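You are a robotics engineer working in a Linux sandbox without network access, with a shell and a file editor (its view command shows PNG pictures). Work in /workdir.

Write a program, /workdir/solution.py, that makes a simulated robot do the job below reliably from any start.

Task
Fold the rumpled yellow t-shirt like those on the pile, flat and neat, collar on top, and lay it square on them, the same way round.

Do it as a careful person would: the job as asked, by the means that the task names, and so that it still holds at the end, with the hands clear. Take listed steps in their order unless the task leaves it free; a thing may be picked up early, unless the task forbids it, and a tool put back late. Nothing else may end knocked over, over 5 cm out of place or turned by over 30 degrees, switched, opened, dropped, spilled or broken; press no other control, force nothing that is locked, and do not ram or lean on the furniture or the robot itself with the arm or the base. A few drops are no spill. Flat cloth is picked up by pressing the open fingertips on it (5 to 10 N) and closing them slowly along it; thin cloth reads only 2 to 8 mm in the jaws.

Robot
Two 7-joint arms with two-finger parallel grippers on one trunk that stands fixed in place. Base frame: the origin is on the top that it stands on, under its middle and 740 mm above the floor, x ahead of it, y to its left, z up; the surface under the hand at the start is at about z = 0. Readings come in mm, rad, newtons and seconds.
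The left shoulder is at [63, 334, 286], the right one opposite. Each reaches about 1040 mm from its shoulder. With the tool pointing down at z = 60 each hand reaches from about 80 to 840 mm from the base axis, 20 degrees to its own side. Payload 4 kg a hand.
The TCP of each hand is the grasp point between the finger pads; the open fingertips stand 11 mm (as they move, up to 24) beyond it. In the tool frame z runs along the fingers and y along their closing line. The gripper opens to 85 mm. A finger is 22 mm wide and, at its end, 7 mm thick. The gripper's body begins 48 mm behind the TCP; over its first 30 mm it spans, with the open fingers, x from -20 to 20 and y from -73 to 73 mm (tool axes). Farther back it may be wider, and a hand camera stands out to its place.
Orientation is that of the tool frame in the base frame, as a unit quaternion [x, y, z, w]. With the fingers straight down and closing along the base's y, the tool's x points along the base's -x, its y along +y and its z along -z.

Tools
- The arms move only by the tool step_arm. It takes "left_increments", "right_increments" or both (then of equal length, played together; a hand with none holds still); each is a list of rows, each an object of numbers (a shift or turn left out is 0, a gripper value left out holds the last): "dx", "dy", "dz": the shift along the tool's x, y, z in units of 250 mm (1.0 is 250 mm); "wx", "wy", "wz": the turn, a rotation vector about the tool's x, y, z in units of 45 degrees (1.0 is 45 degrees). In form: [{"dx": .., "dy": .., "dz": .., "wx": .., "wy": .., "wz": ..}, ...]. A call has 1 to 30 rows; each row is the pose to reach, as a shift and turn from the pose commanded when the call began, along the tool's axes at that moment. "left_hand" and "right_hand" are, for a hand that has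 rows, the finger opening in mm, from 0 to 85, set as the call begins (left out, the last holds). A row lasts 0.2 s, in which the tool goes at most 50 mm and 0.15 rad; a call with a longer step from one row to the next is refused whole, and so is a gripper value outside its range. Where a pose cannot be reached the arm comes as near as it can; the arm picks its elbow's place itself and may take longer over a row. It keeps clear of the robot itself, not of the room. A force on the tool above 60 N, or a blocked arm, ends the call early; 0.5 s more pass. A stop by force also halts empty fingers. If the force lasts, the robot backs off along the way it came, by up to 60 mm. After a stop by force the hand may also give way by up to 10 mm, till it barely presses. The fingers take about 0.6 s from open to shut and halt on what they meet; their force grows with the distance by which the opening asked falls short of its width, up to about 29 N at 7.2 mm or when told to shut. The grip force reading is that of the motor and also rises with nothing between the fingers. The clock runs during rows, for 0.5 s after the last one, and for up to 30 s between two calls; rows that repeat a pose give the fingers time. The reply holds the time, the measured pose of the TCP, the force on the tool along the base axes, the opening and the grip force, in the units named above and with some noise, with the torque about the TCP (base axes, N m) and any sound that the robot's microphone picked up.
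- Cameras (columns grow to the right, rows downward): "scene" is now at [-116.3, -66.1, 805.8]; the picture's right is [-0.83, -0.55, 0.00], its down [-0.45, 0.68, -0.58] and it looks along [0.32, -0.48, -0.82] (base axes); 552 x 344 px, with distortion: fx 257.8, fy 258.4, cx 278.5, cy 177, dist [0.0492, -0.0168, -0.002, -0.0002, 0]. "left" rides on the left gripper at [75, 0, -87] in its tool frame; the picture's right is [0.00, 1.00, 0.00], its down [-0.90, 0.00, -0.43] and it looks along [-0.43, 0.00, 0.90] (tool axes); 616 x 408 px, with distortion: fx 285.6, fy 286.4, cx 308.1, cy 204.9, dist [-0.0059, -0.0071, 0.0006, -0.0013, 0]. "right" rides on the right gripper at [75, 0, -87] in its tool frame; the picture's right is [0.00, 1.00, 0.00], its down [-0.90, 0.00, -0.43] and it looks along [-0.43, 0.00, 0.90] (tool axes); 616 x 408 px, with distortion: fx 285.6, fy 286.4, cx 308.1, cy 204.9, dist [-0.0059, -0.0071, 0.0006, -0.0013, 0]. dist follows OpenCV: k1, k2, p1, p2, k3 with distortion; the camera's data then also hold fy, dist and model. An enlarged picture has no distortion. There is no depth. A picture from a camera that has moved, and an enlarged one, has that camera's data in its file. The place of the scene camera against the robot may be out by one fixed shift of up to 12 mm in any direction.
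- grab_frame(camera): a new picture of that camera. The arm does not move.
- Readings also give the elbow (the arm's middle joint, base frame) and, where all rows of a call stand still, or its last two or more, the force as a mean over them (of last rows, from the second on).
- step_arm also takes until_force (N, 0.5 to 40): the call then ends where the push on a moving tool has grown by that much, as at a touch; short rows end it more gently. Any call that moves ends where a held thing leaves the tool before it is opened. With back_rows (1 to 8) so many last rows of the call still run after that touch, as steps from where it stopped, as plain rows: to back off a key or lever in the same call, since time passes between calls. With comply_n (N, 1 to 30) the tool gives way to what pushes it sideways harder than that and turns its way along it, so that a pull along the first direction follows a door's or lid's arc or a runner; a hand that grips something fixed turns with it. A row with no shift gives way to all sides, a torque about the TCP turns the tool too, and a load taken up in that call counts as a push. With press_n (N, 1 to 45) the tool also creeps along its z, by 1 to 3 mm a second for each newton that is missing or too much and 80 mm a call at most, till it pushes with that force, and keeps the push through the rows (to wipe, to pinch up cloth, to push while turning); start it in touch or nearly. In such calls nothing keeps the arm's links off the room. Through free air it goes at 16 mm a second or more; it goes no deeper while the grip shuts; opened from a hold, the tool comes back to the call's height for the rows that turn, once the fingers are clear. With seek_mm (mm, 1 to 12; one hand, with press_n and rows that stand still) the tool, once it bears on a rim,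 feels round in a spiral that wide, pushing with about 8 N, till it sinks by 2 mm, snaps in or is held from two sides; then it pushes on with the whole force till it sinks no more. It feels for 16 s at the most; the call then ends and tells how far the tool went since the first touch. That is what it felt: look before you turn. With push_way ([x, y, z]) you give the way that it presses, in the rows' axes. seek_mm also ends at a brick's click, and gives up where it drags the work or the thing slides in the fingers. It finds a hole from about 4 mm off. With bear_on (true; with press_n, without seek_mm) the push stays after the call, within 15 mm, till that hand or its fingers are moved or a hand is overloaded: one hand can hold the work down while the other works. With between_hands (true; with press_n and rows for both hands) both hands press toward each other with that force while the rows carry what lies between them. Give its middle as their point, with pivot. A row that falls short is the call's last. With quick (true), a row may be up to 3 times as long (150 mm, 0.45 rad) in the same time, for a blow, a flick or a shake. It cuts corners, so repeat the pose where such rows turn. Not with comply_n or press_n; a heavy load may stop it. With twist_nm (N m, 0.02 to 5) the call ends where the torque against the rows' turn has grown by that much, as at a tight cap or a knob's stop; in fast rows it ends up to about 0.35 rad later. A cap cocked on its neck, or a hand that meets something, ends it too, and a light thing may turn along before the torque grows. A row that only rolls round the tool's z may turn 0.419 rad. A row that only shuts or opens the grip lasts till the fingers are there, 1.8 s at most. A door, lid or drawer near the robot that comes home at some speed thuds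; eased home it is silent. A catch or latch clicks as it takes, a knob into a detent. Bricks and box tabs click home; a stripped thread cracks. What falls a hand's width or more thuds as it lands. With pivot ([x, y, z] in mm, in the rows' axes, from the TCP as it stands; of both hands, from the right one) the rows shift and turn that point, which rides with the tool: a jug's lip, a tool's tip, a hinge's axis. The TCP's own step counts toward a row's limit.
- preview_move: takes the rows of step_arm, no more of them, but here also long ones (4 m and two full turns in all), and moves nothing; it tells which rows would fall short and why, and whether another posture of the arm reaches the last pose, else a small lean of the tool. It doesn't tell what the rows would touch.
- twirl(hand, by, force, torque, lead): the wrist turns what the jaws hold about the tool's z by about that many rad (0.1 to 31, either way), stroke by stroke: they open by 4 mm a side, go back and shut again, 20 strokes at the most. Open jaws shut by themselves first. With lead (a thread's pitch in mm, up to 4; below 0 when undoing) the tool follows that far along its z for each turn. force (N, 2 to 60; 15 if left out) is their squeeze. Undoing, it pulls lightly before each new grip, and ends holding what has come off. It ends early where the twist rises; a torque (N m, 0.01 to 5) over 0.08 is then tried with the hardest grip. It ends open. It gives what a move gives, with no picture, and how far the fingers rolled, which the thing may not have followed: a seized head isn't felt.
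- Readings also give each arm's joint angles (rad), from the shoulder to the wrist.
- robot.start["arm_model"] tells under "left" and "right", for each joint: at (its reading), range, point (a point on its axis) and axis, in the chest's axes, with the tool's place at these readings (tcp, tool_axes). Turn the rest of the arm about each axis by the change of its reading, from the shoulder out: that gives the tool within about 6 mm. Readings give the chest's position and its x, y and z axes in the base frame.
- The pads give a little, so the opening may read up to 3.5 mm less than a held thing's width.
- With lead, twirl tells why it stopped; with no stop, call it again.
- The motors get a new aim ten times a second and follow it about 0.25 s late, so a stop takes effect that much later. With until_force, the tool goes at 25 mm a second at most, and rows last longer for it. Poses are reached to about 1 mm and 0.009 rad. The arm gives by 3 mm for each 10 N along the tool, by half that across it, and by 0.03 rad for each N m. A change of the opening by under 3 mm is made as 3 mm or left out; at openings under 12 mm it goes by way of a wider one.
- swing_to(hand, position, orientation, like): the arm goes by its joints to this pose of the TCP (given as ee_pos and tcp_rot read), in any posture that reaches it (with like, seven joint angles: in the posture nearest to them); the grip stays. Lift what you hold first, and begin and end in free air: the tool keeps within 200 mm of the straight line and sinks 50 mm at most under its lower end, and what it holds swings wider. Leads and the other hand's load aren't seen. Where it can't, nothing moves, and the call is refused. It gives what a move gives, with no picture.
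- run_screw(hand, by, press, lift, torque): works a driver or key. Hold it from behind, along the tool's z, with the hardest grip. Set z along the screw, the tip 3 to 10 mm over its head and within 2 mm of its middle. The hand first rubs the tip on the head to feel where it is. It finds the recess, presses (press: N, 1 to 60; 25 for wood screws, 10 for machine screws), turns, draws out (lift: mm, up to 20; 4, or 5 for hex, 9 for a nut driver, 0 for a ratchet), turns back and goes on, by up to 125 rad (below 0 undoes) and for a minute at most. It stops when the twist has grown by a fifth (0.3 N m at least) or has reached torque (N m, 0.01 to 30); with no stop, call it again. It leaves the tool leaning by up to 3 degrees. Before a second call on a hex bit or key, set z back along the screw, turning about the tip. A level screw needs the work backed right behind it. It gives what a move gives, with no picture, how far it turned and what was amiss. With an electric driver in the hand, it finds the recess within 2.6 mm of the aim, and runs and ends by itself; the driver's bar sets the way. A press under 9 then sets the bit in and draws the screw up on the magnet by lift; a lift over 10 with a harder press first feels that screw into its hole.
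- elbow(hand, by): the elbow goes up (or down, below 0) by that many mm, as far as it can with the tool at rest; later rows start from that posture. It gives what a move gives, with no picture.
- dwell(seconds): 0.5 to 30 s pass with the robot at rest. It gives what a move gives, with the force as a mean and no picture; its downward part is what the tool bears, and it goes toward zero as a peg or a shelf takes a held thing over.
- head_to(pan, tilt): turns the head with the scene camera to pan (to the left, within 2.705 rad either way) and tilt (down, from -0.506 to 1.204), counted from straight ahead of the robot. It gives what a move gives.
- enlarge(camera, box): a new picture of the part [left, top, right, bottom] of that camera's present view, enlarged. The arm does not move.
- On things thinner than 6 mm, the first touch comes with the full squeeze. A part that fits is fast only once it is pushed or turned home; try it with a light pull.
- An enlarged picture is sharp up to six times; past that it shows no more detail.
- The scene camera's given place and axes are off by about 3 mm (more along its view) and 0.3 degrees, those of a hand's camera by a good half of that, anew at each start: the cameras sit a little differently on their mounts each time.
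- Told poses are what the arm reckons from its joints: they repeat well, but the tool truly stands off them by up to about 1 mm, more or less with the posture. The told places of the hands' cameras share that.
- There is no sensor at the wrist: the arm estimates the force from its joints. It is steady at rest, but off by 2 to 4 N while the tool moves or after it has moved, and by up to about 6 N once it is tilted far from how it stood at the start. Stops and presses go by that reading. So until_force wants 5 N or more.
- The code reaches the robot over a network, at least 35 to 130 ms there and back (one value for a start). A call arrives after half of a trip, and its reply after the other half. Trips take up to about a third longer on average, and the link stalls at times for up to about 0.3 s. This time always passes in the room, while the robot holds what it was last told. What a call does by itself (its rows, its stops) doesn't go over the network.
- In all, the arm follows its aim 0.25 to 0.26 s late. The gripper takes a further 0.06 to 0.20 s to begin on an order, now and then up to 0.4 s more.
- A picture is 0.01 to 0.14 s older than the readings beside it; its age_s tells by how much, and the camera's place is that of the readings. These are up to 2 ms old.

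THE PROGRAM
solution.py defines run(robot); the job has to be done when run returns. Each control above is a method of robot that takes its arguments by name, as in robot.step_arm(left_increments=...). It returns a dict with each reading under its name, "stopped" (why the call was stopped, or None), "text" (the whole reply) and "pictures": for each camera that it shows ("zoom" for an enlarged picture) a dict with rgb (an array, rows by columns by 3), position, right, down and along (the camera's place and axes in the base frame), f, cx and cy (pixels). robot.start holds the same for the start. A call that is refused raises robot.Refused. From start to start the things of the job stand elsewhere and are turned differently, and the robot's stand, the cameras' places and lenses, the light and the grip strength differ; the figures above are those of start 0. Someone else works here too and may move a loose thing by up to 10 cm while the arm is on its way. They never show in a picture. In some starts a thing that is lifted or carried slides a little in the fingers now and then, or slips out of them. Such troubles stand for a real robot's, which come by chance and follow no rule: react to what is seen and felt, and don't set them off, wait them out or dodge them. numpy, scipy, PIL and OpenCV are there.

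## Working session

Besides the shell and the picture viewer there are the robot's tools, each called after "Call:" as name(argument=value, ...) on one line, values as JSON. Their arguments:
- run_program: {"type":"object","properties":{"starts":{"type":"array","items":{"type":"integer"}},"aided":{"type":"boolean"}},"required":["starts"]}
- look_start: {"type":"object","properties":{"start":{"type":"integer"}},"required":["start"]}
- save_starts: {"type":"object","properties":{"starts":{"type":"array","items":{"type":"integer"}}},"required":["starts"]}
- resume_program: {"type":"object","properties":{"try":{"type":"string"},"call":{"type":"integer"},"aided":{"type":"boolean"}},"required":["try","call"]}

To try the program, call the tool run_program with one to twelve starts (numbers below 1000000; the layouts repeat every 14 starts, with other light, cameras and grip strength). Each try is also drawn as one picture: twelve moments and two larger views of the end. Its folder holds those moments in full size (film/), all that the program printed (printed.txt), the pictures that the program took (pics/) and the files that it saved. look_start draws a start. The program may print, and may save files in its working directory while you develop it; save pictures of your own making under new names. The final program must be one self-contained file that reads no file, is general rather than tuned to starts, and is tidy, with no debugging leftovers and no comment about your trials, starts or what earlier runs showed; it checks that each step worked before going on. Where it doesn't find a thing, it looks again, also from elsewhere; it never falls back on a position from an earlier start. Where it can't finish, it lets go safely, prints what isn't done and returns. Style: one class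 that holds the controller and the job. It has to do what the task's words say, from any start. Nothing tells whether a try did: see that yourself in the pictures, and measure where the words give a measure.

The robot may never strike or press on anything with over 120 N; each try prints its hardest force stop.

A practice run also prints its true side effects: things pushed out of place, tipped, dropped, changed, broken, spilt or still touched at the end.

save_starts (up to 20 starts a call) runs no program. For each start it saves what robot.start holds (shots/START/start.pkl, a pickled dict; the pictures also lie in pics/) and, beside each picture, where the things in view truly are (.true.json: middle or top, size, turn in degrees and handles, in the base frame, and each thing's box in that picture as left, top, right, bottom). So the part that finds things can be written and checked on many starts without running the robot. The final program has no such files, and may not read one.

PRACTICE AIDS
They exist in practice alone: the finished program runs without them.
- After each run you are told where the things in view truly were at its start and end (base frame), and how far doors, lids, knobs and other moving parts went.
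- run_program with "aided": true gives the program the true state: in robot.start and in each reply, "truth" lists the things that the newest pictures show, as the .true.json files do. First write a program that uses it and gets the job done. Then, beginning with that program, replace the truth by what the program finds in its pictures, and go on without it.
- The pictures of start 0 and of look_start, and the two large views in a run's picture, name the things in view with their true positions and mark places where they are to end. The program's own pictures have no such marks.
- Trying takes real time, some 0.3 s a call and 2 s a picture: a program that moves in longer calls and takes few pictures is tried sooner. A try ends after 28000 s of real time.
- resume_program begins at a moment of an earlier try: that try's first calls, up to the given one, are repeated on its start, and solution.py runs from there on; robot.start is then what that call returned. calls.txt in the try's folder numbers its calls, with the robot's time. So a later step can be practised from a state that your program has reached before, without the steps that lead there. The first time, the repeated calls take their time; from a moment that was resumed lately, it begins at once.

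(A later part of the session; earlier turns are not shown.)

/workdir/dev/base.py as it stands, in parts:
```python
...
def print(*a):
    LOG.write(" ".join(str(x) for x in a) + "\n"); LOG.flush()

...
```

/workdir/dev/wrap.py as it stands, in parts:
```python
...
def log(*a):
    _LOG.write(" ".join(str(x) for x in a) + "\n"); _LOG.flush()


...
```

```bash
cd /workdir; for s in 106 158; do echo == $s; awk '/> turn_over/{c++} c==1{print; if (/> pat/) exit}' runs/040_start$s/log.txt | cut -c1-330; done
```

```text
== 106
[463s 1656r] > turn_over ({area=35792.00 box=((300.72, -46.99), (179.93, 216.90), 32.47) middle=[300. -40.] squareness=0.92 ink=0.00}, [300.72 -46.99  -1.  ])
[463s 1656r] > pinch ({cost=89.52}, 44)
  #185 [467.2] swin 0 {'hand': 'left'} |l [188, 199, 540] F=[-0.1, 0.1, -1.1] w=25.5 g=0.0 j=[0.4, -0.4, -0.0, 1.5, -0.2, 1.8, -1.1] 
  #186 [470.0] swin 0 {'hand': 'right'} |r [132, -160, 540] F=[-1.1, 0.6, 0.9] w=85.1 g=0.1 j=[0.8, -0.4, 0.0, 1.4, -0.2, 1.9, -0.3] 
  #187 [471.1] step 2 {'quick': True, 'left_hand': 44.0, 'right_hand': 44.0} |l [312, 69, 490] F=[-0.5, 0.5, -1.7] w=44.8 g=0.0 j=[0.5, 0.1, -0.3, 1.2, -0.1, 1.8, -1.3] |r [186, -14, 490] F=[-0.4, -1.4, 1.5] w=44.8 g=0.0 j=[0.7, -0.2, -0.5, 1.5, 0.1, 1.4, -0.7] 
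  #188 [473.7] step 9 {} |l [316, 73, 108] F=[0.0, 0.8, 0.1] w=44.8 g=0.3 j=[0.3, 0.5, -0.3, 2.1, -0.3, 0.6, -0.9] |r [185, -10, 107] F=[0.6, -0.4, 0.5] w=44.4 g=0.0 j=[1.1, 0.4, -0.4, 2.2, 0.9, 0.6, -1.7] 
  #189 [474.9] step 3 {} |l [316, 72, 28] F=[-0.3, -0.5, 1.5] w=44.8 g=0.7 j=[0.3, 0.7, -0.3, 2.1, -0.3, 0.4, -0.8] |r [185, -10, 28] F=[1.4, 0.1, 1.9] w=44.8 g=0.2 j=[1.3, 0.6, -0.2, 2.3, 1.3, 0.4, -2.1] 
  #190 [476.1] step 3 {'press_n': 7} |l [316, 72, 27] F=[0.1, 1.3, 5.7] w=44.8 g=0.9 j=[0.3, 0.7, -0.3, 2.2, -0.3, 0.4, -0.8] |r [186, -9, 27] F=[0.2, 1.2, 6.5] w=44.8 g=0.6 j=[1.3, 0.6, -0.2, 2.3, 1.3, 0.4, -2.1] 
  #191 [478.1] step 2 {'press_n': 7, 'left_hand': 0.0, 'right_hand': 0.0} |l [317, 71, 30] F=[2.1, -2.1, 10.0] w=6.7 g=39.7 j=[0.3, 0.7, -0.3, 2.2, -0.3, 0.4, -0.8] |r [187, -9, 28] F=[-0.3, -0.3, 7.3] w=6.3 g=39.3 j=[1.3, 0.6, -0.2, 2.3, 1.3, 0.4, -2.1] 
   poses {'left': array([315.75,  72.17,  28.  ,   3.71,  -0.17,  -0.25]), 'right': array([185.85,  -9.4 ,  28.  ,   3.71,   0.3 ,   0.05])}
  #192 [482.3] step 16 {} |l [478, -134, 277] F=[-0.9, -0.1, 1.8] w=6.3 g=39.8 j=[0.6, 0.8, -0.2, 0.8, -0.2, 1.5, -0.8] |r [326, -139, 278] F=[0.8, -2.6, -1.3] w=6.3 g=38.7 j=[0.7, 0.1, -0.4, 2.0, 0.5, 1.2, -1.2] 
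  #193 [484.5] step 8 {} |l [478, -133, 276] F=[0.2, 0.9, 0.7] w=6.3 g=39.8 j=[0.6, 0.8, -0.2, 0.8, -0.2, 1.5, -0.8] |r [326, -140, 278] F=[0.5, -3.2, -1.1] w=6.3 g=39.5 j=[0.7, 0.1, -0.4, 2.0, 0.5, 1.1, -1.2] 
  #194 [489.7] step 21 {} |l [488, -354, 95] F=[-0.5, -0.7, 0.7] w=6.3 g=39.9 j=[0.8, 1.3, -0.2, 0.4, -0.2, 1.1, -0.9] |r [342, -363, 100] F=[-2.6, -1.6, 1.2] w=5.9 g=39.6 j=[0.4, 0.4, -0.0, 2.4, 1.0, 0.6, -1.3] 
  #195 [490.8] dwel  {'seconds': 0.5} 
  #196 [491.8] step 1 {} |l [488, -355, 102] F=[0.3, -0.3, -0.4] w=6.3 g=39.3 j=[0.8, 1.3, -0.2, 0.4, -0.2, 1.1, -0.9] |r [340, -364, 103] F=[-2.1, 0.6, -0.8] w=5.9 g=39.8 j=[0.4, 0.4, -0.0, 2.4, 1.0, 0.6, -1.3] 
  #197 [493.2] step 2 {'left_hand': 26.0, 'right_hand': 26.0} |l [488, -356, 102] F=[0.3, -2.0, 0.7] w=26.3 g=0.2 j=[0.8, 1.3, -0.2, 0.4, -0.2, 1.1, -0.9] |r [340, -364, 103] F=[-2.1, 1.3, 0.1] w=25.9 g=0.0 j=[0.4, 0.4, -0.0, 2.4, 1.0, 0.6, -1.3] 
  #198 [494.5] step 3 {} |l [490, -354, 183] F=[1.4, -0.7, -3.2] w=26.3 g=0.0 j=[0.8, 1.2, -0.3, 0.5, -0.3, 1.1, -0.8] |r [338, -368, 183] F=[0.1, -0.8, 0.5] w=25.9 g=0.0 j=[0.2, -0.0, -0.0, 2.5, 0.7, 0.6, -0.8] 
  #199 [498.7] step 10 {'quick': True} |l [155, 174, 539] F=[-2.3, -0.6, -0.4] w=26.3 g=0.1 j=[1.1, -0.5, 0.1, 1.5, 0.0, 1.8, -1.1] |r [242, -360, 540] F=[-0.3, -0.4, 0.1] w=25.9 g=0.0 j=[0.2, -0.4, 0.2, 1.4, 0.1, 1.8, 0.0] 
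[499s 1863r] > pat ()
== 158
[620s 2473r] > turn_over ({area=37504.00 box=((307.49, -73.58), (187.84, 216.12), 36.25) middle=[305.34 -66.9 ] squareness=0.92 ink=0.00}, [307.49 -73.58  -0.94])
[620s 2473r] > pinch ({cost=98.89}, 44)
  #245 [625.2] swin 0 {'hand': 'left'} |l [184, 194, 540] F=[0.3, -0.4, -0.5] w=26.4 g=0.0 j=[0.5, -0.4, -0.0, 1.5, -0.2, 1.8, -1.2] 
  #246 [628.0] swin 0 {'hand': 'right'} |r [141, -164, 540] F=[0.7, -1.1, -1.4] w=85.2 g=0.1 j=[0.8, -0.4, 0.0, 1.4, -0.2, 1.9, -0.2] 
  #247 [629.6] step 2 {'quick': True, 'left_hand': 44.0, 'right_hand': 44.0} |l [318, 51, 490] F=[0.1, 0.2, 0.9] w=44.5 g=0.2 j=[0.5, 0.1, -0.0, 1.2, -0.3, 1.8, -1.3] |r [191, -49, 490] F=[-0.3, -1.5, 0.4] w=43.9 g=0.1 j=[0.8, -0.1, -0.3, 1.4, 0.0, 1.7, -0.5] 
  #248 [632.1] step 9 {} |l [318, 50, 108] F=[1.2, 0.0, 0.8] w=44.5 g=0.2 j=[0.5, 0.5, -0.1, 2.1, -0.5, 0.6, -0.8] |r [190, -47, 108] F=[-0.5, 0.0, -0.3] w=43.9 g=0.1 j=[1.3, 0.3, -0.0, 2.3, 0.5, 0.5, -1.2] 
  #249 [633.3] step 3 {} |l [318, 50, 28] F=[1.3, -0.5, 0.8] w=44.5 g=0.4 j=[0.5, 0.7, -0.2, 2.1, -0.6, 0.4, -0.7] |r [190, -47, 28] F=[0.2, -0.5, 2.0] w=43.9 g=0.5 j=[1.6, 0.6, 0.3, 2.4, 0.8, 0.1, -1.5] 
  #250 [634.5] step 3 {'press_n': 7} |l [318, 50, 27] F=[1.9, 1.3, 6.1] w=44.5 g=0.4 j=[0.5, 0.7, -0.2, 2.1, -0.6, 0.4, -0.7] |r [190, -47, 27] F=[-1.1, 0.3, 6.0] w=44.5 g=1.4 j=[1.6, 0.6, 0.3, 2.4, 0.8, 0.1, -1.5] 
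  #251 [636.3] step 2 {'press_n': 7, 'left_hand': 0.0, 'right_hand': 0.0} |l [319, 48, 29] F=[1.5, -0.2, 7.4] w=7.2 g=21.9 j=[0.5, 0.7, -0.2, 2.1, -0.6, 0.4, -0.7] |r [191, -47, 30] F=[1.0, -1.0, 6.8] w=7.2 g=29.9 j=[1.6, 0.6, 0.3, 2.4, 0.8, 0.1, -1.5] 
   poses {'left': array([318.22,  49.93,  28.  ,   3.77,  -0.15,  -0.26]), 'right': array([189.68, -46.88,  28.  ,   3.77,   0.24,   0.03])}
  #252 [640.4] step 17 {} |l [420, -178, 280] F=[0.7, 1.0, -1.0] w=6.8 g=20.4 j=[0.8, 0.8, -0.0, 0.8, -0.3, 1.5, -0.8] |r [259, -185, 281] F=[-0.7, -1.1, 0.3] w=6.8 g=30.2 j=[1.0, -0.1, -0.0, 2.1, 0.4, 1.2, -1.2] 
  #253 [642.6] step 8 {} |l [420, -178, 280] F=[0.8, 0.7, -0.7] w=6.8 g=20.5 j=[0.8, 0.8, -0.0, 0.9, -0.3, 1.5, -0.8] |r [259, -185, 281] F=[-0.8, -1.2, 0.0] w=6.8 g=30.0 j=[1.0, -0.1, -0.0, 2.1, 0.4, 1.2, -1.2] 
  #254 [647.8] step 21 {} |l [426, -400, 100] F=[1.0, 1.3, 0.5] w=6.8 g=20.6 j=[1.0, 1.3, -0.1, 0.4, -0.4, 1.2, -0.9] |r [274, -407, 101] F=[0.0, 0.2, -0.5] w=6.8 g=29.5 j=[0.6, 0.4, 0.5, 2.5, 0.6, 0.5, -0.7] 
  #255 [649.1] step 2 {'left_hand': 26.0, 'right_hand': 26.0} |l [426, -399, 100] F=[0.9, 0.9, -0.1] w=26.0 g=0.1 j=[1.0, 1.3, -0.1, 0.4, -0.4, 1.2, -0.9] |r [274, -407, 101] F=[-0.2, -0.3, -0.7] w=25.6 g=0.1 j=[0.6, 0.4, 0.5, 2.5, 0.6, 0.5, -0.7] 
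  #256 [650.6] step 3 {} |l [427, -398, 180] F=[0.5, 2.1, 0.0] w=26.0 g=0.1 j=[0.9, 1.1, -0.1, 0.6, -0.4, 1.1, -0.8] |r [270, -414, 182] F=[0.1, -1.6, -0.3] w=25.6 g=0.1 j=[0.4, -0.2, 0.6, 2.5, 0.4, 0.7, -0.1] 
  #257 [655.0] step 10 {'quick': True} |l [148, 164, 539] F=[0.8, 0.6, -0.5] w=26.0 g=0.1 j=[1.3, -0.4, 0.2, 1.4, -0.1, 1.9, -1.1] |r [232, -403, 536] F=[0.0, -1.0, -0.5] w=25.6 g=0.1 j=[0.2, -0.5, 0.3, 1.4, 0.1, 1.8, 0.2] 
[655s 2744r] > pat ()
```

```bash
cd /workdir; for s in 108 144 106; do echo == $s; awk '/> pat/{c++} c==1{print; if (/> misfit/) exit}' runs/040_start$s/log.txt | cut -c1-210; grep -B3 -A1 '> turn_over' runs/040_start$s/log.txt | head -4| cut -c1-250; done; ls runs/040_start144/film
```

```text
== 108
[699s 2767r] > pat ()
  #292 [704.2] swin 0 {'hand': 'left'} |l [217, 437, 540] F=[1.2, -2.2, 0.0] w=26.0 g=0.0 j=[-0.6, -0.5, 0.0, 1.5, -0.0, 1.8, 0.0] 
  #293 [709.8] swin 0 {'hand': 'right'} |r [241, -362, 540] F=[0.5, -1.4, 0.6] w=26.0 g=0.1 j=[-0.3, -0.4, 0.0, 1.4, -0.1, 1.8, 1.9] 
  #294 [711.0] step 3 {'quick': True, 'right_hand': 45.0} |r [496, -406, 490] F=[-0.4, 0.1, 1.6] w=45.2 g=0.0 j=[-0.2, 0.2, -0.1, 1.0, -0.0, 1.8, 1.8] 
  #295 [713.0] step 7 {} |r [500, -406, 206] F=[0.4, -0.2, 1.1] w=45.2 g=0.1 j=[-0.2, 0.4, -0.1, 1.7, 0.0, 1.1, 1.7] 
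  #296 [714.2] step 3 {} |r [500, -406, 126] F=[-0.2, -0.5, 1.3] w=45.2 g=0.1 j=[-0.2, 0.5, -0.1, 1.8, 0.1, 0.8, 1.7] 
  #297 [717.6] step 7 {'until_force': 10} |r [501, -410, 70] F=[-0.5, -2.5, 3.6] w=42.4 g=0.7 j=[-0.2, 0.6, -0.1, 1.8, 0.1, 0.7, 1.7] STOPPED stopped in row 7 (right hand): the force on the tool changed by as m
    NOTE ["stopped in row 7 (right hand): the force on the tool changed by as much as was asked; the commanded pose now lies on the row's line, as far along as the tool got"]
  #298 [719.1] step 2 {} |r [498, -403, 124] F=[-0.3, -0.1, 0.4] w=44.8 g=0.0 j=[-0.2, 0.5, -0.1, 1.8, 0.1, 0.8, 1.7] 
  #299 [720.5] step 3 {} |r [402, -405, 124] F=[0.5, -0.6, 0.4] w=44.8 g=0.0 j=[-0.3, 0.4, -0.1, 2.1, 0.1, 0.7, 1.8] 
  #300 [723.7] step 7 {'until_force': 10} |r [403, -407, 70] F=[-0.7, -1.4, 5.4] w=45.2 g=1.4 j=[-0.3, 0.5, -0.1, 2.1, 0.1, 0.5, 1.7] STOPPED stopped in row 7 (right hand): the force on the tool changed by as m
    NOTE ["stopped in row 7 (right hand): the force on the tool changed by as much as was asked; the commanded pose now lies on the row's line, as far along as the tool got"]
  #301 [724.7] step 2 {} |r [404, -406, 126] F=[0.5, 0.3, 1.3] w=44.8 g=0.0 j=[-0.3, 0.4, -0.1, 2.1, 0.1, 0.7, 1.7] 
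  #302 [725.9] step 3 {} |r [499, -357, 125] F=[0.5, -1.0, 2.4] w=44.8 g=0.1 j=[-0.2, 0.5, -0.1, 1.8, 0.1, 0.8, 1.6] 
  #303 [729.2] step 7 {'until_force': 10} |r [499, -360, 71] F=[-0.6, -3.9, 6.5] w=44.4 g=0.9 j=[-0.2, 0.6, -0.1, 1.8, 0.1, 0.7, 1.6] STOPPED stopped in row 7 (right hand): the force on the tool changed by as m
    NOTE ["stopped in row 7 (right hand): the force on the tool changed by as much as was asked; the commanded pose now lies on the row's line, as far along as the tool got"]
  #304 [730.2] step 2 {} |r [498, -357, 126] F=[0.5, -0.2, 0.3] w=43.6 g=0.0 j=[-0.2, 0.5, -0.2, 1.8, 0.1, 0.8, 1.6] 
  #305 [731.4] step 3 {} |r [402, -358, 126] F=[0.7, 0.0, -0.2] w=43.6 g=0.0 j=[-0.2, 0.4, -0.2, 2.1, 0.1, 0.7, 1.6] 
  #306 [734.6] step 7 {'until_force': 10} |r [401, -360, 72] F=[-1.7, -1.9, 5.1] w=44.4 g=0.9 j=[-0.2, 0.5, -0.1, 2.2, 0.1, 0.5, 1.5] STOPPED stopped in row 7 (right hand): the force on the tool changed by as m
    NOTE ["stopped in row 7 (right hand): the force on the tool changed by as much as was asked; the commanded pose now lies on the row's line, as far along as the tool got"]
  #307 [735.6] step 2 {} |r [404, -360, 126] F=[0.4, -0.2, -0.1] w=43.6 g=0.2 j=[-0.3, 0.4, -0.2, 2.1, 0.1, 0.7, 1.6] 
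  #308 [736.8] step 3 {} |r [498, -313, 126] F=[-0.5, -0.2, 1.5] w=43.6 g=0.1 j=[-0.1, 0.5, -0.2, 1.8, 0.1, 0.8, 1.4] 
  #309 [740.3] step 7 {'until_force': 10} |r [499, -315, 71] F=[0.3, -1.9, 5.0] w=44.0 g=0.8 j=[-0.1, 0.6, -0.2, 1.8, 0.2, 0.7, 1.4] STOPPED stopped in row 7 (right hand): the force on the tool changed by as mu
    NOTE ["stopped in row 7 (right hand): the force on the tool changed by as much as was asked; the commanded pose now lies on the row's line, as far along as the tool got"]
  #310 [741.2] step 2 {} |r [497, -314, 126] F=[-0.1, 0.4, 1.2] w=43.6 g=0.0 j=[-0.1, 0.5, -0.2, 1.8, 0.1, 0.8, 1.4] 
  #311 [742.6] step 3 {} |r [401, -316, 125] F=[0.3, -0.8, 1.1] w=43.6 g=0.1 j=[-0.1, 0.4, -0.2, 2.1, 0.1, 0.7, 1.4] 
  #312 [745.9] step 7 {'until_force': 10} |r [400, -316, 70] F=[-2.3, -2.5, 4.8] w=44.4 g=1.0 j=[-0.1, 0.5, -0.2, 2.2, 0.2, 0.5, 1.4] STOPPED stopped in row 7 (right hand): the force on the tool changed by as m
    NOTE ["stopped in row 7 (right hand): the force on the tool changed by as much as was asked; the commanded pose now lies on the row's line, as far along as the tool got"]
  #313 [746.9] step 2 {} |r [404, -316, 126] F=[0.4, -1.1, 0.2] w=43.6 g=0.0 j=[-0.2, 0.4, -0.2, 2.1, 0.1, 0.7, 1.4] 
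  #314 [748.1] step 3 {} |r [499, -273, 126] F=[-0.2, 0.0, 0.4] w=43.6 g=0.0 j=[-0.0, 0.5, -0.2, 1.8, 0.2, 0.8, 1.3] 
  #315 [751.6] step 7 {'until_force': 10} |r [499, -275, 66] F=[-1.2, -0.7, 3.7] w=44.4 g=0.8 j=[-0.0, 0.6, -0.2, 1.8, 0.2, 0.7, 1.3] STOPPED stopped in row 7 (right hand): the force on the tool changed by as m
    NOTE ["stopped in row 7 (right hand): the force on the tool changed by as much as was asked; the commanded pose now lies on the row's line, as far along as the tool got"]
  #316 [752.8] step 3 {} |r [496, -274, 126] F=[0.0, -0.1, 1.2] w=43.6 g=0.1 j=[-0.0, 0.5, -0.2, 1.8, 0.2, 0.8, 1.3] 
  #317 [754.0] step 3 {} |r [401, -275, 126] F=[0.0, 0.0, 0.8] w=43.6 g=0.0 j=[-0.1, 0.4, -0.3, 2.1, 0.2, 0.7, 1.3] 
  #318 [757.5] step 7 {'until_force': 10} |r [400, -275, 65] F=[-2.5, -0.7, 5.0] w=44.4 g=2.0 j=[-0.0, 0.5, -0.2, 2.2, 0.2, 0.5, 1.2] STOPPED stopped in row 7 (right hand): the force on the tool changed by as m
    NOTE ["stopped in row 7 (right hand): the force on the tool changed by as much as was asked; the commanded pose now lies on the row's line, as far along as the tool got"]
  #319 [758.7] step 3 {} |r [403, -278, 126] F=[-0.6, 0.0, 1.3] w=43.6 g=0.1 j=[-0.1, 0.4, -0.3, 2.1, 0.2, 0.7, 1.3] 
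  #320 [759.9] step 3 {} |r [498, -237, 126] F=[0.1, 0.0, 0.1] w=43.6 g=0.0 j=[0.0, 0.6, -0.3, 1.8, 0.2, 0.8, 1.2] 
  #321 [763.5] step 7 {'until_force': 10} |r [499, -237, 62] F=[0.5, -0.6, 2.6] w=44.0 g=0.2 j=[0.0, 0.7, -0.2, 1.8, 0.2, 0.7, 1.2] STOPPED stopped in row 7 (right hand): the force on the tool changed by as muc
    NOTE ["stopped in row 7 (right hand): the force on the tool changed by as much as was asked; the commanded pose now lies on the row's line, as far along as the tool got"]
  #322 [764.7] step 3 {} |r [495, -237, 127] F=[0.1, -0.3, 0.5] w=43.6 g=0.0 j=[0.0, 0.6, -0.3, 1.8, 0.2, 0.8, 1.2] 
  #323 [765.9] step 3 {} |r [400, -238, 127] F=[0.0, -0.9, 1.2] w=43.6 g=0.0 j=[0.0, 0.4, -0.3, 2.1, 0.2, 0.7, 1.2] 
  #324 [769.6] step 7 {'until_force': 10} |r [400, -238, 62] F=[-0.2, 0.1, 2.0] w=43.6 g=0.0 j=[0.1, 0.5, -0.2, 2.1, 0.3, 0.5, 1.1] STOPPED stopped in row 7 (right hand): the force on the tool changed by as muc
    NOTE ["stopped in row 7 (right hand): the force on the tool changed by as much as was asked; the commanded pose now lies on the row's line, as far along as the tool got"]
  #325 [770.9] step 3 {} |r [399, -239, 127] F=[0.0, 0.7, 0.1] w=43.6 g=0.1 j=[0.0, 0.4, -0.3, 2.1, 0.2, 0.7, 1.1] 
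  #326 [772.0] step 2 {} |r [400, -238, 206] F=[-0.6, -0.6, 0.7] w=44.0 g=0.1 j=[-0.0, 0.2, -0.3, 1.9, 0.1, 1.0, 1.2] 
  #327 [774.0] step 5 {'quick': True} |r [235, -280, 539] F=[0.0, -0.7, 1.6] w=43.6 g=0.1 j=[-0.1, -0.4, -0.2, 1.4, -0.1, 1.8, 1.5] 
[774s 3546r] > misfit ()
  #277 [664.2] step 2 {'quick': True} |r [249, -321, 540] F=[1.7, -1.4, 1.0] w=85.2 g=0.2 j=[0.1, -0.5, 0.0, 1.5, 0.0, 1.8, 0.0] 
   < locate_pile [178.96 218.79]
   state namespace(frame=array([ 450.  , -315.83,    1.59]), size=array([184.41, 222.61]), top=36.681802219756456, ink=4820.0, emblem=array([  0.09, -36.7 ])) [214.   200.    -1.25] [304.  -2.]
[664s 2495r] > turn_over ({area=34992.00 box=((326.62, -90.29), (179.49, 211.62), 21.94) middle=[323. -83.] squareness=0.92 ink=0.00}, [326.62 -90.29  -1.19])
== 144
[546s 2407r] > pat ()
  #217 [551.5] swin 0 {'hand': 'left'} |l [217, 437, 540] F=[0.3, 1.4, -0.3] w=26.5 g=0.2 j=[-0.6, -0.4, 0.0, 1.5, -0.0, 1.8, 0.0] 
  #218 [558.1] swin 0 {'hand': 'right'} |r [239, -375, 540] F=[-0.4, -0.4, 1.4] w=25.6 g=0.1 j=[-0.4, -0.4, 0.0, 1.4, -0.1, 1.9, 2.0] 
  #219 [559.4] step 2 {'quick': True, 'right_hand': 45.0} |r [399, -412, 489] F=[-0.6, -0.7, 1.2] w=44.8 g=0.0 j=[-0.4, 0.1, -0.2, 1.1, 0.0, 1.9, 1.8] 
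  #220 [561.3] step 7 {} |r [398, -412, 209] F=[-1.1, -0.1, 1.9] w=44.8 g=0.2 j=[-0.4, 0.2, -0.1, 2.0, 0.0, 1.0, 1.8] 
  #221 [562.5] step 3 {} |r [399, -412, 128] F=[0.7, -1.2, 1.2] w=44.8 g=0.1 j=[-0.3, 0.4, -0.1, 2.1, 0.1, 0.7, 1.7] 
  #222 [566.0] step 7 {'until_force': 10} |r [399, -415, 69] F=[-2.0, -4.4, 5.5] w=45.2 g=0.8 j=[-0.3, 0.5, -0.1, 2.2, 0.1, 0.5, 1.7] STOPPED stopped in row 7 (right hand): the force on the tool changed by as m
    NOTE ["stopped in row 7 (right hand): the force on the tool changed by as much as was asked; the commanded pose now lies on the row's line, as far along as the tool got"]
  #223 [567.0] step 2 {} |r [398, -410, 127] F=[-0.8, -0.7, 1.0] w=44.8 g=0.1 j=[-0.4, 0.4, -0.2, 2.1, 0.1, 0.7, 1.7] 
  #224 [568.1] step 3 {} |r [303, -411, 128] F=[-0.8, -1.1, 0.5] w=44.8 g=0.1 j=[-0.5, 0.2, -0.2, 2.4, 0.1, 0.6, 1.8] 
  #225 [571.5] step 7 {'until_force': 10} |r [303, -412, 71] F=[-2.2, -3.5, 5.9] w=45.2 g=0.6 j=[-0.4, 0.4, -0.1, 2.4, 0.1, 0.3, 1.8] STOPPED stopped in row 7 (right hand): the force on the tool changed by as m
    NOTE ["stopped in row 7 (right hand): the force on the tool changed by as much as was asked; the commanded pose now lies on the row's line, as far along as the tool got"]
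  #226 [572.5] step 2 {} |r [303, -411, 128] F=[-1.2, -2.3, 0.5] w=44.8 g=0.2 j=[-0.5, 0.2, -0.2, 2.4, 0.1, 0.6, 1.8] 
  #227 [573.6] step 3 {} |r [399, -364, 127] F=[-1.0, -1.1, 0.8] w=44.8 g=0.1 j=[-0.3, 0.4, -0.2, 2.1, 0.1, 0.7, 1.6] 
  #228 [577.0] step 7 {'until_force': 10} |r [400, -366, 70] F=[-1.1, -4.3, 5.5] w=45.2 g=0.9 j=[-0.2, 0.5, -0.2, 2.2, 0.2, 0.5, 1.5] STOPPED stopped in row 7 (right hand): the force on the tool changed by as m
    NOTE ["stopped in row 7 (right hand): the force on the tool changed by as much as was asked; the commanded pose now lies on the row's line, as far along as the tool got"]
  #229 [578.0] step 2 {} |r [398, -363, 128] F=[-1.0, -1.1, 1.0] w=44.8 g=0.1 j=[-0.3, 0.4, -0.2, 2.1, 0.1, 0.7, 1.5] 
  #230 [579.3] step 3 {} |r [302, -363, 127] F=[-0.4, -2.1, 1.6] w=44.8 g=0.0 j=[-0.4, 0.2, -0.2, 2.4, 0.1, 0.6, 1.6] 
  #231 [582.5] step 7 {'until_force': 10} |r [300, -363, 72] F=[-3.4, -3.2, 5.5] w=45.2 g=0.9 j=[-0.3, 0.4, -0.2, 2.5, 0.2, 0.3, 1.5] STOPPED stopped in row 7 (right hand): the force on the tool changed by as m
    NOTE ["stopped in row 7 (right hand): the force on the tool changed by as much as was asked; the commanded pose now lies on the row's line, as far along as the tool got"]
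  #232 [583.5] step 2 {} |r [305, -364, 128] F=[-0.3, -0.7, 1.3] w=44.8 g=0.0 j=[-0.4, 0.2, -0.3, 2.4, 0.1, 0.6, 1.6] 
  #233 [584.6] step 3 {} |r [402, -319, 129] F=[-0.8, -1.9, 2.0] w=44.8 g=0.0 j=[-0.2, 0.4, -0.3, 2.1, 0.1, 0.7, 1.4] 
  #234 [588.0] step 7 {'until_force': 10} |r [401, -321, 71] F=[-1.6, -3.7, 4.6] w=45.2 g=1.2 j=[-0.1, 0.5, -0.2, 2.2, 0.2, 0.5, 1.3] STOPPED stopped in row 7 (right hand): the force on the tool changed by as m
    NOTE ["stopped in row 7 (right hand): the force on the tool changed by as much as was asked; the commanded pose now lies on the row's line, as far along as the tool got"]
  #235 [589.0] step 2 {} |r [398, -319, 128] F=[0.0, -0.1, 1.2] w=44.8 g=0.2 j=[-0.2, 0.4, -0.3, 2.1, 0.2, 0.7, 1.4] 
  #236 [590.1] step 3 {} |r [302, -319, 127] F=[-1.0, -1.2, 0.9] w=44.8 g=0.0 j=[-0.2, 0.2, -0.3, 2.4, 0.1, 0.6, 1.4] 
  #237 [593.4] step 7 {'until_force': 10} |r [300, -319, 71] F=[-3.1, -2.5, 5.9] w=45.2 g=1.2 j=[-0.1, 0.4, -0.2, 2.5, 0.3, 0.3, 1.3] STOPPED stopped in row 7 (right hand): the force on the tool changed by as m
    NOTE ["stopped in row 7 (right hand): the force on the tool changed by as much as was asked; the commanded pose now lies on the row's line, as far along as the tool got"]
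  #238 [594.4] step 2 {} |r [305, -320, 128] F=[-0.7, -0.5, 1.5] w=44.8 g=0.0 j=[-0.3, 0.2, -0.3, 2.4, 0.1, 0.6, 1.4] 
  #239 [595.5] step 3 {} |r [401, -278, 129] F=[0.4, -1.6, 1.3] w=44.8 g=0.1 j=[-0.1, 0.4, -0.3, 2.1, 0.2, 0.7, 1.2] 
  #240 [599.2] step 7 {'until_force': 10} |r [401, -280, 66] F=[-2.2, -2.8, 4.5] w=45.2 g=1.0 j=[-0.1, 0.5, -0.3, 2.2, 0.3, 0.5, 1.2] STOPPED stopped in row 7 (right hand): the force on the tool changed by as m
    NOTE ["stopped in row 7 (right hand): the force on the tool changed by as much as was asked; the commanded pose now lies on the row's line, as far along as the tool got"]
  #241 [600.4] step 3 {} |r [399, -279, 129] F=[-1.0, -0.6, 0.1] w=44.8 g=0.0 j=[-0.1, 0.4, -0.3, 2.1, 0.2, 0.7, 1.2] 
  #242 [601.6] step 3 {} |r [303, -279, 128] F=[-0.9, -1.5, 1.9] w=44.8 g=0.0 j=[-0.1, 0.2, -0.4, 2.4, 0.1, 0.6, 1.2] 
  #243 [605.1] step 7 {'until_force': 10} |r [301, -278, 65] F=[-4.3, -2.0, 4.4] w=45.5 g=2.3 j=[0.0, 0.4, -0.2, 2.5, 0.3, 0.3, 1.0] STOPPED stopped in row 7 (right hand): the force on the tool changed by as mu
    NOTE ["stopped in row 7 (right hand): the force on the tool changed by as much as was asked; the commanded pose now lies on the row's line, as far along as the tool got"]
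  #244 [606.3] step 3 {} |r [305, -280, 129] F=[-0.6, -1.5, 1.8] w=44.8 g=0.0 j=[-0.2, 0.2, -0.4, 2.4, 0.1, 0.6, 1.2] 
  #245 [607.4] step 3 {} |r [401, -242, 130] F=[-1.5, -1.0, 0.6] w=44.8 g=0.1 j=[-0.0, 0.4, -0.4, 2.1, 0.2, 0.7, 1.1] 
  #246 [610.8] step 7 {'until_force': 10} |r [402, -242, 60] F=[0.8, -1.2, 4.0] w=44.8 g=0.3 j=[0.0, 0.5, -0.3, 2.1, 0.3, 0.5, 1.0] 
  #247 [612.1] step 3 {} |r [400, -242, 130] F=[0.5, -1.8, 1.7] w=44.8 g=0.0 j=[-0.1, 0.4, -0.4, 2.1, 0.2, 0.7, 1.1] 
  #248 [613.3] step 3 {} |r [305, -242, 129] F=[-0.7, -1.6, 0.8] w=44.8 g=0.0 j=[-0.0, 0.2, -0.4, 2.3, 0.2, 0.6, 1.0] 
  #249 [617.0] step 7 {'until_force': 10} |r [306, -241, 61] F=[-0.6, -1.6, 3.3] w=44.8 g=0.6 j=[0.1, 0.4, -0.3, 2.4, 0.4, 0.3, 0.9] STOPPED stopped in row 7 (right hand): the force on the tool changed by as mu
    NOTE ["stopped in row 7 (right hand): the force on the tool changed by as much as was asked; the commanded pose now lies on the row's line, as far along as the tool got"]
  #250 [618.1] step 3 {} |r [303, -241, 130] F=[0.3, -2.3, -0.8] w=44.8 g=0.1 j=[-0.0, 0.2, -0.4, 2.3, 0.2, 0.6, 1.0] 
  #251 [619.2] step 2 {} |r [302, -241, 210] F=[-1.3, -0.7, 0.3] w=44.8 g=0.1 j=[-0.1, 0.0, -0.5, 2.2, 0.0, 0.9, 1.2] 
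  #252 [620.9] step 4 {'quick': True} |r [231, -265, 540] F=[0.4, -1.3, 2.0] w=44.8 g=0.1 j=[-0.1, -0.4, -0.2, 1.4, -0.1, 1.8, 1.4] 
[621s 3212r] > misfit ()
  #203 [512.3] step 2 {'quick': True} |r [249, -321, 540] F=[0.8, -0.3, 1.2] w=85.1 g=0.0 j=[0.0, -0.5, 0.0, 1.5, -0.0, 1.8, 0.0] 
   < locate_pile [179. 221.]
   state namespace(frame=array([ 351.  , -320.  ,    1.57]), size=array([184.35, 224.96]), top=39.10431039365966, ink=4876.0, emblem=array([  1.75, -37.25])) [138.   216.    -1.13] [252.   2.]
[512s 2083r] > turn_over ({area=37460.00 box=((284.86, -36.77), (190.01, 213.51), 32.28) middle=[278. -33.] squareness=0.92 ink=0.00}, [284.86 -36.77  -1.01])
== 106
[499s 1863r] > pat ()
  #200 [503.9] swin 0 {'hand': 'left'} |l [217, 437, 540] F=[-0.2, 1.1, -2.8] w=26.3 g=0.1 j=[-0.6, -0.4, 0.0, 1.5, -0.0, 1.8, 0.0] 
  #201 [510.1] swin 0 {'hand': 'right'} |r [242, -362, 540] F=[0.9, -2.0, -0.2] w=25.9 g=0.0 j=[-0.3, -0.4, 0.0, 1.4, -0.1, 1.8, 1.9] 
  #202 [511.3] step 3 {'quick': True, 'right_hand': 45.0} |r [462, -400, 491] F=[0.1, -3.1, 0.7] w=45.1 g=0.1 j=[-0.2, 0.2, -0.1, 1.1, -0.0, 1.7, 1.8] 
  #203 [513.3] step 7 {} |r [464, -400, 202] F=[0.0, -0.9, 1.8] w=45.1 g=0.0 j=[-0.2, 0.4, -0.1, 1.8, 0.0, 1.0, 1.8] 
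  #204 [514.6] step 3 {} |r [464, -400, 122] F=[0.4, -0.5, 1.3] w=45.1 g=0.0 j=[-0.2, 0.5, -0.1, 1.9, 0.1, 0.8, 1.7] 
  #205 [517.8] step 7 {'until_force': 10} |r [466, -401, 73] F=[-0.4, 0.5, 6.9] w=35.9 g=2.5 j=[-0.2, 0.6, -0.1, 2.0, 0.1, 0.6, 1.7] STOPPED stopped in row 7 (right hand): the force on the tool changed by as mu
    NOTE ["stopped in row 7 (right hand): the force on the tool changed by as much as was asked; the commanded pose now lies on the row's line, as far along as the tool got"]
  #206 [518.8] step 2 {} |r [462, -400, 120] F=[0.0, -0.5, 1.4] w=43.3 g=0.0 j=[-0.2, 0.5, -0.1, 1.9, 0.1, 0.8, 1.7] 
  #207 [520.0] step 3 {} |r [367, -405, 120] F=[-2.8, -1.1, 1.3] w=43.3 g=0.1 j=[-0.3, 0.3, -0.1, 2.2, 0.1, 0.6, 1.8] 
  #208 [523.2] step 7 {'until_force': 10} |r [368, -405, 71] F=[0.0, -0.8, 5.1] w=43.7 g=0.5 j=[-0.3, 0.5, -0.1, 2.2, 0.1, 0.4, 1.8] STOPPED stopped in row 7 (right hand): the force on the tool changed by as mu
    NOTE ["stopped in row 7 (right hand): the force on the tool changed by as much as was asked; the commanded pose now lies on the row's line, as far along as the tool got"]
  #209 [524.2] step 2 {} |r [368, -405, 120] F=[-1.0, -1.0, 0.4] w=43.3 g=0.0 j=[-0.3, 0.3, -0.1, 2.2, 0.1, 0.6, 1.8] 
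  #210 [526.2] step 3 {} |r [461, -353, 119] F=[0.2, -1.2, 0.7] w=43.3 g=0.0 j=[-0.2, 0.5, -0.1, 1.9, 0.1, 0.7, 1.6] 
  #211 [529.3] step 7 {'until_force': 10} |r [461, -354, 72] F=[-2.4, 1.0, 5.1] w=43.7 g=0.5 j=[-0.1, 0.6, -0.1, 2.0, 0.1, 0.6, 1.6] STOPPED stopped in row 6 (right hand): the force on the tool changed by as mu
    NOTE ["stopped in row 6 (right hand): the force on the tool changed by as much as was asked; the commanded pose now lies on the row's line, as far along as the tool got"]
  #212 [531.1] step 2 {} |r [462, -352, 121] F=[0.5, -2.0, 0.4] w=43.3 g=0.0 j=[-0.2, 0.5, -0.1, 1.9, 0.1, 0.8, 1.6] 
  #213 [532.3] step 3 {} |r [367, -357, 121] F=[0.6, -1.6, -1.3] w=43.3 g=0.0 j=[-0.2, 0.3, -0.2, 2.2, 0.1, 0.6, 1.6] 
  #214 [535.3] step 7 {'until_force': 10} |r [367, -356, 73] F=[-1.4, -1.2, 6.5] w=43.7 g=0.6 j=[-0.2, 0.4, -0.1, 2.3, 0.1, 0.4, 1.6] STOPPED stopped in row 6 (right hand): the force on the tool changed by as m
    NOTE ["stopped in row 6 (right hand): the force on the tool changed by as much as was asked; the commanded pose now lies on the row's line, as far along as the tool got"]
  #215 [536.5] step 2 {} |r [366, -358, 121] F=[-0.3, -0.4, 0.9] w=43.3 g=0.2 j=[-0.2, 0.3, -0.2, 2.2, 0.1, 0.6, 1.6] 
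  #216 [537.7] step 3 {} |r [460, -308, 120] F=[1.1, -1.2, 1.8] w=43.3 g=0.0 j=[-0.1, 0.5, -0.2, 1.9, 0.1, 0.8, 1.4] 
  #217 [540.8] step 7 {'until_force': 10} |r [460, -309, 73] F=[-1.6, 0.3, 6.1] w=43.7 g=0.3 j=[-0.1, 0.6, -0.2, 2.0, 0.2, 0.6, 1.4] STOPPED stopped in row 6 (right hand): the force on the tool changed by as mu
    NOTE ["stopped in row 6 (right hand): the force on the tool changed by as much as was asked; the commanded pose now lies on the row's line, as far along as the tool got"]
  #218 [541.8] step 2 {} |r [458, -308, 120] F=[0.9, -1.2, 2.3] w=43.3 g=0.1 j=[-0.1, 0.5, -0.2, 1.9, 0.1, 0.7, 1.4] 
  #219 [543.0] step 3 {} |r [363, -314, 120] F=[-0.3, -1.0, -0.8] w=43.3 g=0.0 j=[-0.1, 0.3, -0.2, 2.2, 0.1, 0.6, 1.4] 
  #220 [545.9] step 7 {'until_force': 10} |r [364, -312, 74] F=[0.0, -2.1, 7.4] w=43.7 g=0.0 j=[-0.1, 0.4, -0.2, 2.3, 0.2, 0.4, 1.4] STOPPED stopped in row 6 (right hand): the force on the tool changed by as mu
    NOTE ["stopped in row 6 (right hand): the force on the tool changed by as much as was asked; the commanded pose now lies on the row's line, as far along as the tool got"]
  #221 [547.0] step 2 {} |r [364, -313, 120] F=[-1.7, 0.4, -0.7] w=43.3 g=0.0 j=[-0.1, 0.3, -0.2, 2.2, 0.1, 0.6, 1.4] 
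  #222 [548.2] step 3 {} |r [457, -267, 121] F=[1.2, -2.7, -2.0] w=43.3 g=0.0 j=[-0.0, 0.5, -0.2, 1.9, 0.2, 0.8, 1.3] 
  #223 [551.2] step 7 {'until_force': 10} |r [457, -267, 73] F=[-0.8, -0.5, 5.4] w=43.7 g=0.6 j=[0.0, 0.6, -0.2, 2.0, 0.2, 0.6, 1.3] STOPPED stopped in row 6 (right hand): the force on the tool changed by as mu
    NOTE ["stopped in row 6 (right hand): the force on the tool changed by as much as was asked; the commanded pose now lies on the row's line, as far along as the tool got"]
  #224 [552.2] step 2 {} |r [457, -268, 122] F=[-1.6, -2.7, 1.8] w=43.3 g=0.1 j=[-0.0, 0.5, -0.2, 1.9, 0.2, 0.8, 1.3] 
  #225 [553.5] step 3 {} |r [362, -273, 121] F=[0.9, -0.7, 1.1] w=43.3 g=0.1 j=[-0.0, 0.3, -0.3, 2.2, 0.1, 0.6, 1.3] 
  #226 [556.5] step 7 {'until_force': 10} |r [363, -272, 74] F=[-1.1, -2.2, 5.0] w=43.7 g=0.2 j=[0.0, 0.4, -0.2, 2.3, 0.2, 0.4, 1.2] STOPPED stopped in row 6 (right hand): the force on the tool changed by as mu
    NOTE ["stopped in row 6 (right hand): the force on the tool changed by as much as was asked; the commanded pose now lies on the row's line, as far along as the tool got"]
  #227 [557.6] step 2 {} |r [361, -272, 121] F=[-1.1, -1.8, 1.4] w=43.3 g=0.0 j=[-0.0, 0.3, -0.3, 2.2, 0.1, 0.6, 1.3] 
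  #228 [559.0] step 3 {} |r [455, -229, 120] F=[-1.5, -1.2, -0.4] w=43.3 g=0.1 j=[0.1, 0.5, -0.3, 1.9, 0.2, 0.8, 1.2] 
  #229 [562.3] step 7 {'until_force': 10} |r [455, -230, 70] F=[-1.3, -1.3, 4.2] w=43.3 g=0.1 j=[0.1, 0.6, -0.2, 2.0, 0.2, 0.6, 1.2] STOPPED stopped in row 7 (right hand): the force on the tool changed by as mu
    NOTE ["stopped in row 7 (right hand): the force on the tool changed by as much as was asked; the commanded pose now lies on the row's line, as far along as the tool got"]
  #230 [563.3] step 2 {} |r [455, -229, 120] F=[0.1, -0.3, -0.5] w=43.3 g=0.0 j=[0.1, 0.5, -0.3, 1.9, 0.2, 0.8, 1.2] 
  #231 [564.5] step 3 {} |r [359, -234, 121] F=[0.2, -2.8, -1.2] w=43.3 g=0.0 j=[0.1, 0.3, -0.3, 2.2, 0.2, 0.6, 1.1] 
  #232 [567.8] step 7 {'until_force': 10} |r [359, -233, 68] F=[-1.4, 0.5, 4.5] w=43.7 g=0.5 j=[0.1, 0.5, -0.2, 2.3, 0.3, 0.4, 1.0] STOPPED stopped in row 7 (right hand): the force on the tool changed by as muc
    NOTE ["stopped in row 7 (right hand): the force on the tool changed by as much as was asked; the commanded pose now lies on the row's line, as far along as the tool got"]
  #233 [569.4] step 2 {} |r [361, -234, 122] F=[0.5, -0.6, -0.8] w=46.2 g=0.0 j=[0.0, 0.3, -0.3, 2.2, 0.2, 0.6, 1.2] 
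  #234 [570.4] step 2 {} |r [361, -235, 202] F=[1.0, -1.6, -0.4] w=46.2 g=0.0 j=[-0.0, 0.2, -0.4, 2.1, 0.1, 0.9, 1.3] 
  #235 [573.1] step 4 {'quick': True} |r [239, -276, 540] F=[1.0, -2.2, 1.4] w=46.2 g=0.1 j=[-0.1, -0.4, -0.2, 1.4, -0.1, 1.8, 1.5] 
[573s 2315r] > misfit ()
  #184 [462.8] step 2 {'quick': True} |r [249, -319, 540] F=[0.4, -1.7, 1.1] w=85.1 g=0.1 j=[0.1, -0.5, 0.0, 1.5, 0.0, 1.8, 0.0] 
   < locate_pile [180.75 219.22]
   state namespace(frame=array([ 411.81, -310.33,    1.62]), size=array([183.05, 225.68]), top=31.916513190868294, ink=4864.0, emblem=array([  4.6 , -37.34])) [152.   216.    -1.06] [302.   0.]
[463s 1656r] > turn_over ({area=35792.00 box=((300.72, -46.99), (179.93, 216.90), 32.47) middle=[300. -40.] squareness=0.92 ink=0.00}, [300.72 -46.99  -1.  ])
00_0s.png
01_30s.png
02_88s.png
03_119s.png
04_162s.png
05_206s.png
06_254s.png
07_317s.png
08_396s.png
09_496s.png
10_613s.png
11_747s.png
```

```bash
cd /workdir; export OMP_NUM_THREADS=1; head -3 dev/t31.py; head -3 dev/t36.py; python3 dev/t31.py 040 2>&1 | cut -c1-220 | tail -20; python3 dev/t36.py 040 2>&1 | cut -c1-220 | tail -20; for d in runs/03[0-9]*; do [ -f $d/log.txt ] && echo $(basename $d) $(grep -o '^  #[0-9]* \[[0-9.]*\]' $d/log.txt | tail -1) $(tail -1 $d/log.txt | cut -c1-9); done | awk -F_ '{c[$1]++; l[$1]=$0} END{for(k in c) print c[k], l[k]}' | sort -k2
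```

```text
import sys,re; sys.path.insert(0,'/workdir/dev')
from off import *
rows=[]
import sys,re; sys.path.insert(0,'/workdir/dev')
from off import *
ims=[];nm=[]
040_start100 B top 38 packet [183. 219.] over v+ 5 v- 10 u+ 0 u- 10 emb [-25.   2.] berth [690.64 392.66  -3.06]
040_start104 A top 35 packet [184. 217.] over v+ 3 v- 12 u+ 2 u- 3 emb [6. 4.] berth [ 429.33 -317.67    1.61]
040_start105 B top 35 packet [193. 211.] over v+ 5 v- 9 u+ 3 u- 4 emb [-11.   5.] berth [648.41 357.49  -3.05]
040_start106 A top 32 packet [181. 218.] over v+ 11 v- 3 u+ 4 u- 10 emb [-17.  20.] berth [ 411.81 -310.33    1.62]
040_start108 A top 37 packet [180. 213.] over v+ -7 v- 37 u+ 46 u- -10 emb [ 52. -41.] berth [ 450.   -315.83    1.59]
040_start108 A top 37 packet [176. 215.] over v+ 10 v- -1 u+ -3 u- 12 emb [ 1. 16.] berth [ 427.42 -330.6     1.66]
040_start109 A top 38 packet [187. 215.] over v+ 7 v- 4 u+ 5 u- 4 emb [-16.  21.] berth [ 426.87 -320.98    1.61]
040_start111 B top 38 packet [180. 212.] over v+ 10 v- 12 u+ -3 u- 6 emb [-18.  -1.] berth [702.23 341.82  -3.02]
040_start116 A top 37 packet [196. 212.] over v+ 2 v- 6 u+ 6 u- 10 emb [20.  5.] berth [ 365.   -319.      1.57]
040_start144 A top 39 packet [191. 215.] over v+ -8 v- 36 u+ 33 u- -5 emb [ 52. -41.] berth [ 351.   -320.      1.57]
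040_start158 A top 34 packet [189. 217.] over v+ 17 v- 5 u+ 23 u- -2 emb [30. 14.] berth [ 346.3  -355.24    1.61]
040_start108 1 sleeves 36.14 max 97 at v 30 edges [94. 92. 92.] out 5 
040_start108 -1 sleeves 36.14 max 89 at v 75 edges [87. 86. 85.] out 3 
040_start108 1 sleeves 48.48 max 91 at v 213 edges [89. 91. 90.] out 0 
040_start108 -1 sleeves 48.48 max 86 at v 380 edges [75. 79. 84.] out 7 
040_start109 1 sleeves 55.49 max 93 at v 139 edges [92. 90. 89.] out 3 
040_start109 -1 sleeves 55.49 max 94 at v 360 edges [87. 86. 90.] out 8 
040_start111 1 sleeves 48.64 max 91 at v 204 edges [91. 91. 90.] out 1 
040_start111 -1 sleeves 48.64 max 90 at v 372 edges [86. 84. 87.] out 6 
040_start111 1 sleeves 42.93 max 97 at v 17 edges [93. 85. 89.] out 12 
040_start111 -1 sleeves 42.93 max 89 at v 375 edges [86. 87. 87.] out 2 
040_start116 1 sleeves 47.94 max 103 at v 400 edges [96. 95. 93.] out 7 
040_start116 -1 sleeves 47.94 max 95 at v 42 edges [95. 91. 89.] out 5 
040_start130 1 sleeves 39.79 max 98 at v 227 edges [96. 93. 92.] out 4 
040_start130 -1 sleeves 39.79 max 89 at v 389 edges [79. 84. 87.] out 5 
040_start130 1 sleeves 46.95 max 131 at v 345 edges [ 88.  90. 124.] out 41 ***
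040_start130 -1 sleeves 46.95 max 91 at v 72 edges [90. 87. 79.] out 4 
040_start144 1 sleeves 56.97 max 95 at v 367 edges [91. 90. 93.] out 4 
040_start144 -1 sleeves 56.97 max 88 at v 79 edges [87. 87. 82.] out 2 
040_start158 1 sleeves 50.76 max 95 at v 338 edges [91. 89. 91.] out 6 
040_start158 -1 sleeves 50.76 max 94 at v 347 edges [87. 88. 93.] out 6 
1 030_start7 #38 [643.4] END 232.4
1 031_start7 #63 [723.5] END 326.0
1 032_start7 #47 [675.6] END 266.8
12 033_start27 #249 [603.3] END 2411.
12 034_start41 #202 [488.7] END 1523.
12 035_start53 #546 [1339.0] END 4089.
1 036_start39 #15 [497.3] END 1044.
1 037_start39 #52 [576.6] END 227.9
1 038_start39 #101 [641.1] END 534.5
12 039_start88 #746 [1785.3] END 7231.
```

```bash
cd /workdir; export OMP_NUM_THREADS=1; rm -f v/s.png; python3 - <<'P'
import re,glob,cv2,numpy as np
rows=[]
for s in (100,111,130):
    L=open(f'runs/040_start{s}/log.txt').read().split('\n'); n=0; marks=[]
    for l in L:
        if '< find_shirt' in l: n+=1; last=l
        if '> fold_sides' in l: a=n
        if 'TROUBLE in check_packet' in l or 'TROUBLE in fold ' in l: marks.append((a,n)); print(s,last[:200])
    for a,n in marks:
        ims=[cv2.imread(f'runs/040_start{s}/shot{i:02d}.png') for i in range(a,n+1)][-4:]
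        ims=[cv2.resize(i[30:310,30:310],(420,420)) for i in ims]
        while len(ims)<4: ims.append(np.zeros_like(ims[0]))
        cv2.putText(ims[0],str(s),(3,20),0,0.6,(0,255,255),1)
        rows.append(np.hstack(ims))
cv2.imwrite('v/s.png',np.vstack(rows))
P
```

```text
100    < find_shirt {area=38588.00 box=((482.40, 168.20), (215.56, 200.35), 26.57) middle=[482.99 168.58] squareness=0.89 ink=0.00}
111    < find_shirt {area=34860.00 box=((473.48, 177.90), (218.85, 183.41), 27.53) middle=[467.14 177.28] squareness=0.87 ink=0.00}
130    < find_shirt {area=36304.00 box=((280.41, -80.09), (181.60, 225.35), 18.00) middle=[276.54 -73.92] squareness=0.89 ink=0.00}
130    < find_shirt {area=70784.00 box=((226.86, 27.79), (183.58, 421.11), 19.31) middle=[225.61  30.08] squareness=0.92 ink=0.00}
```

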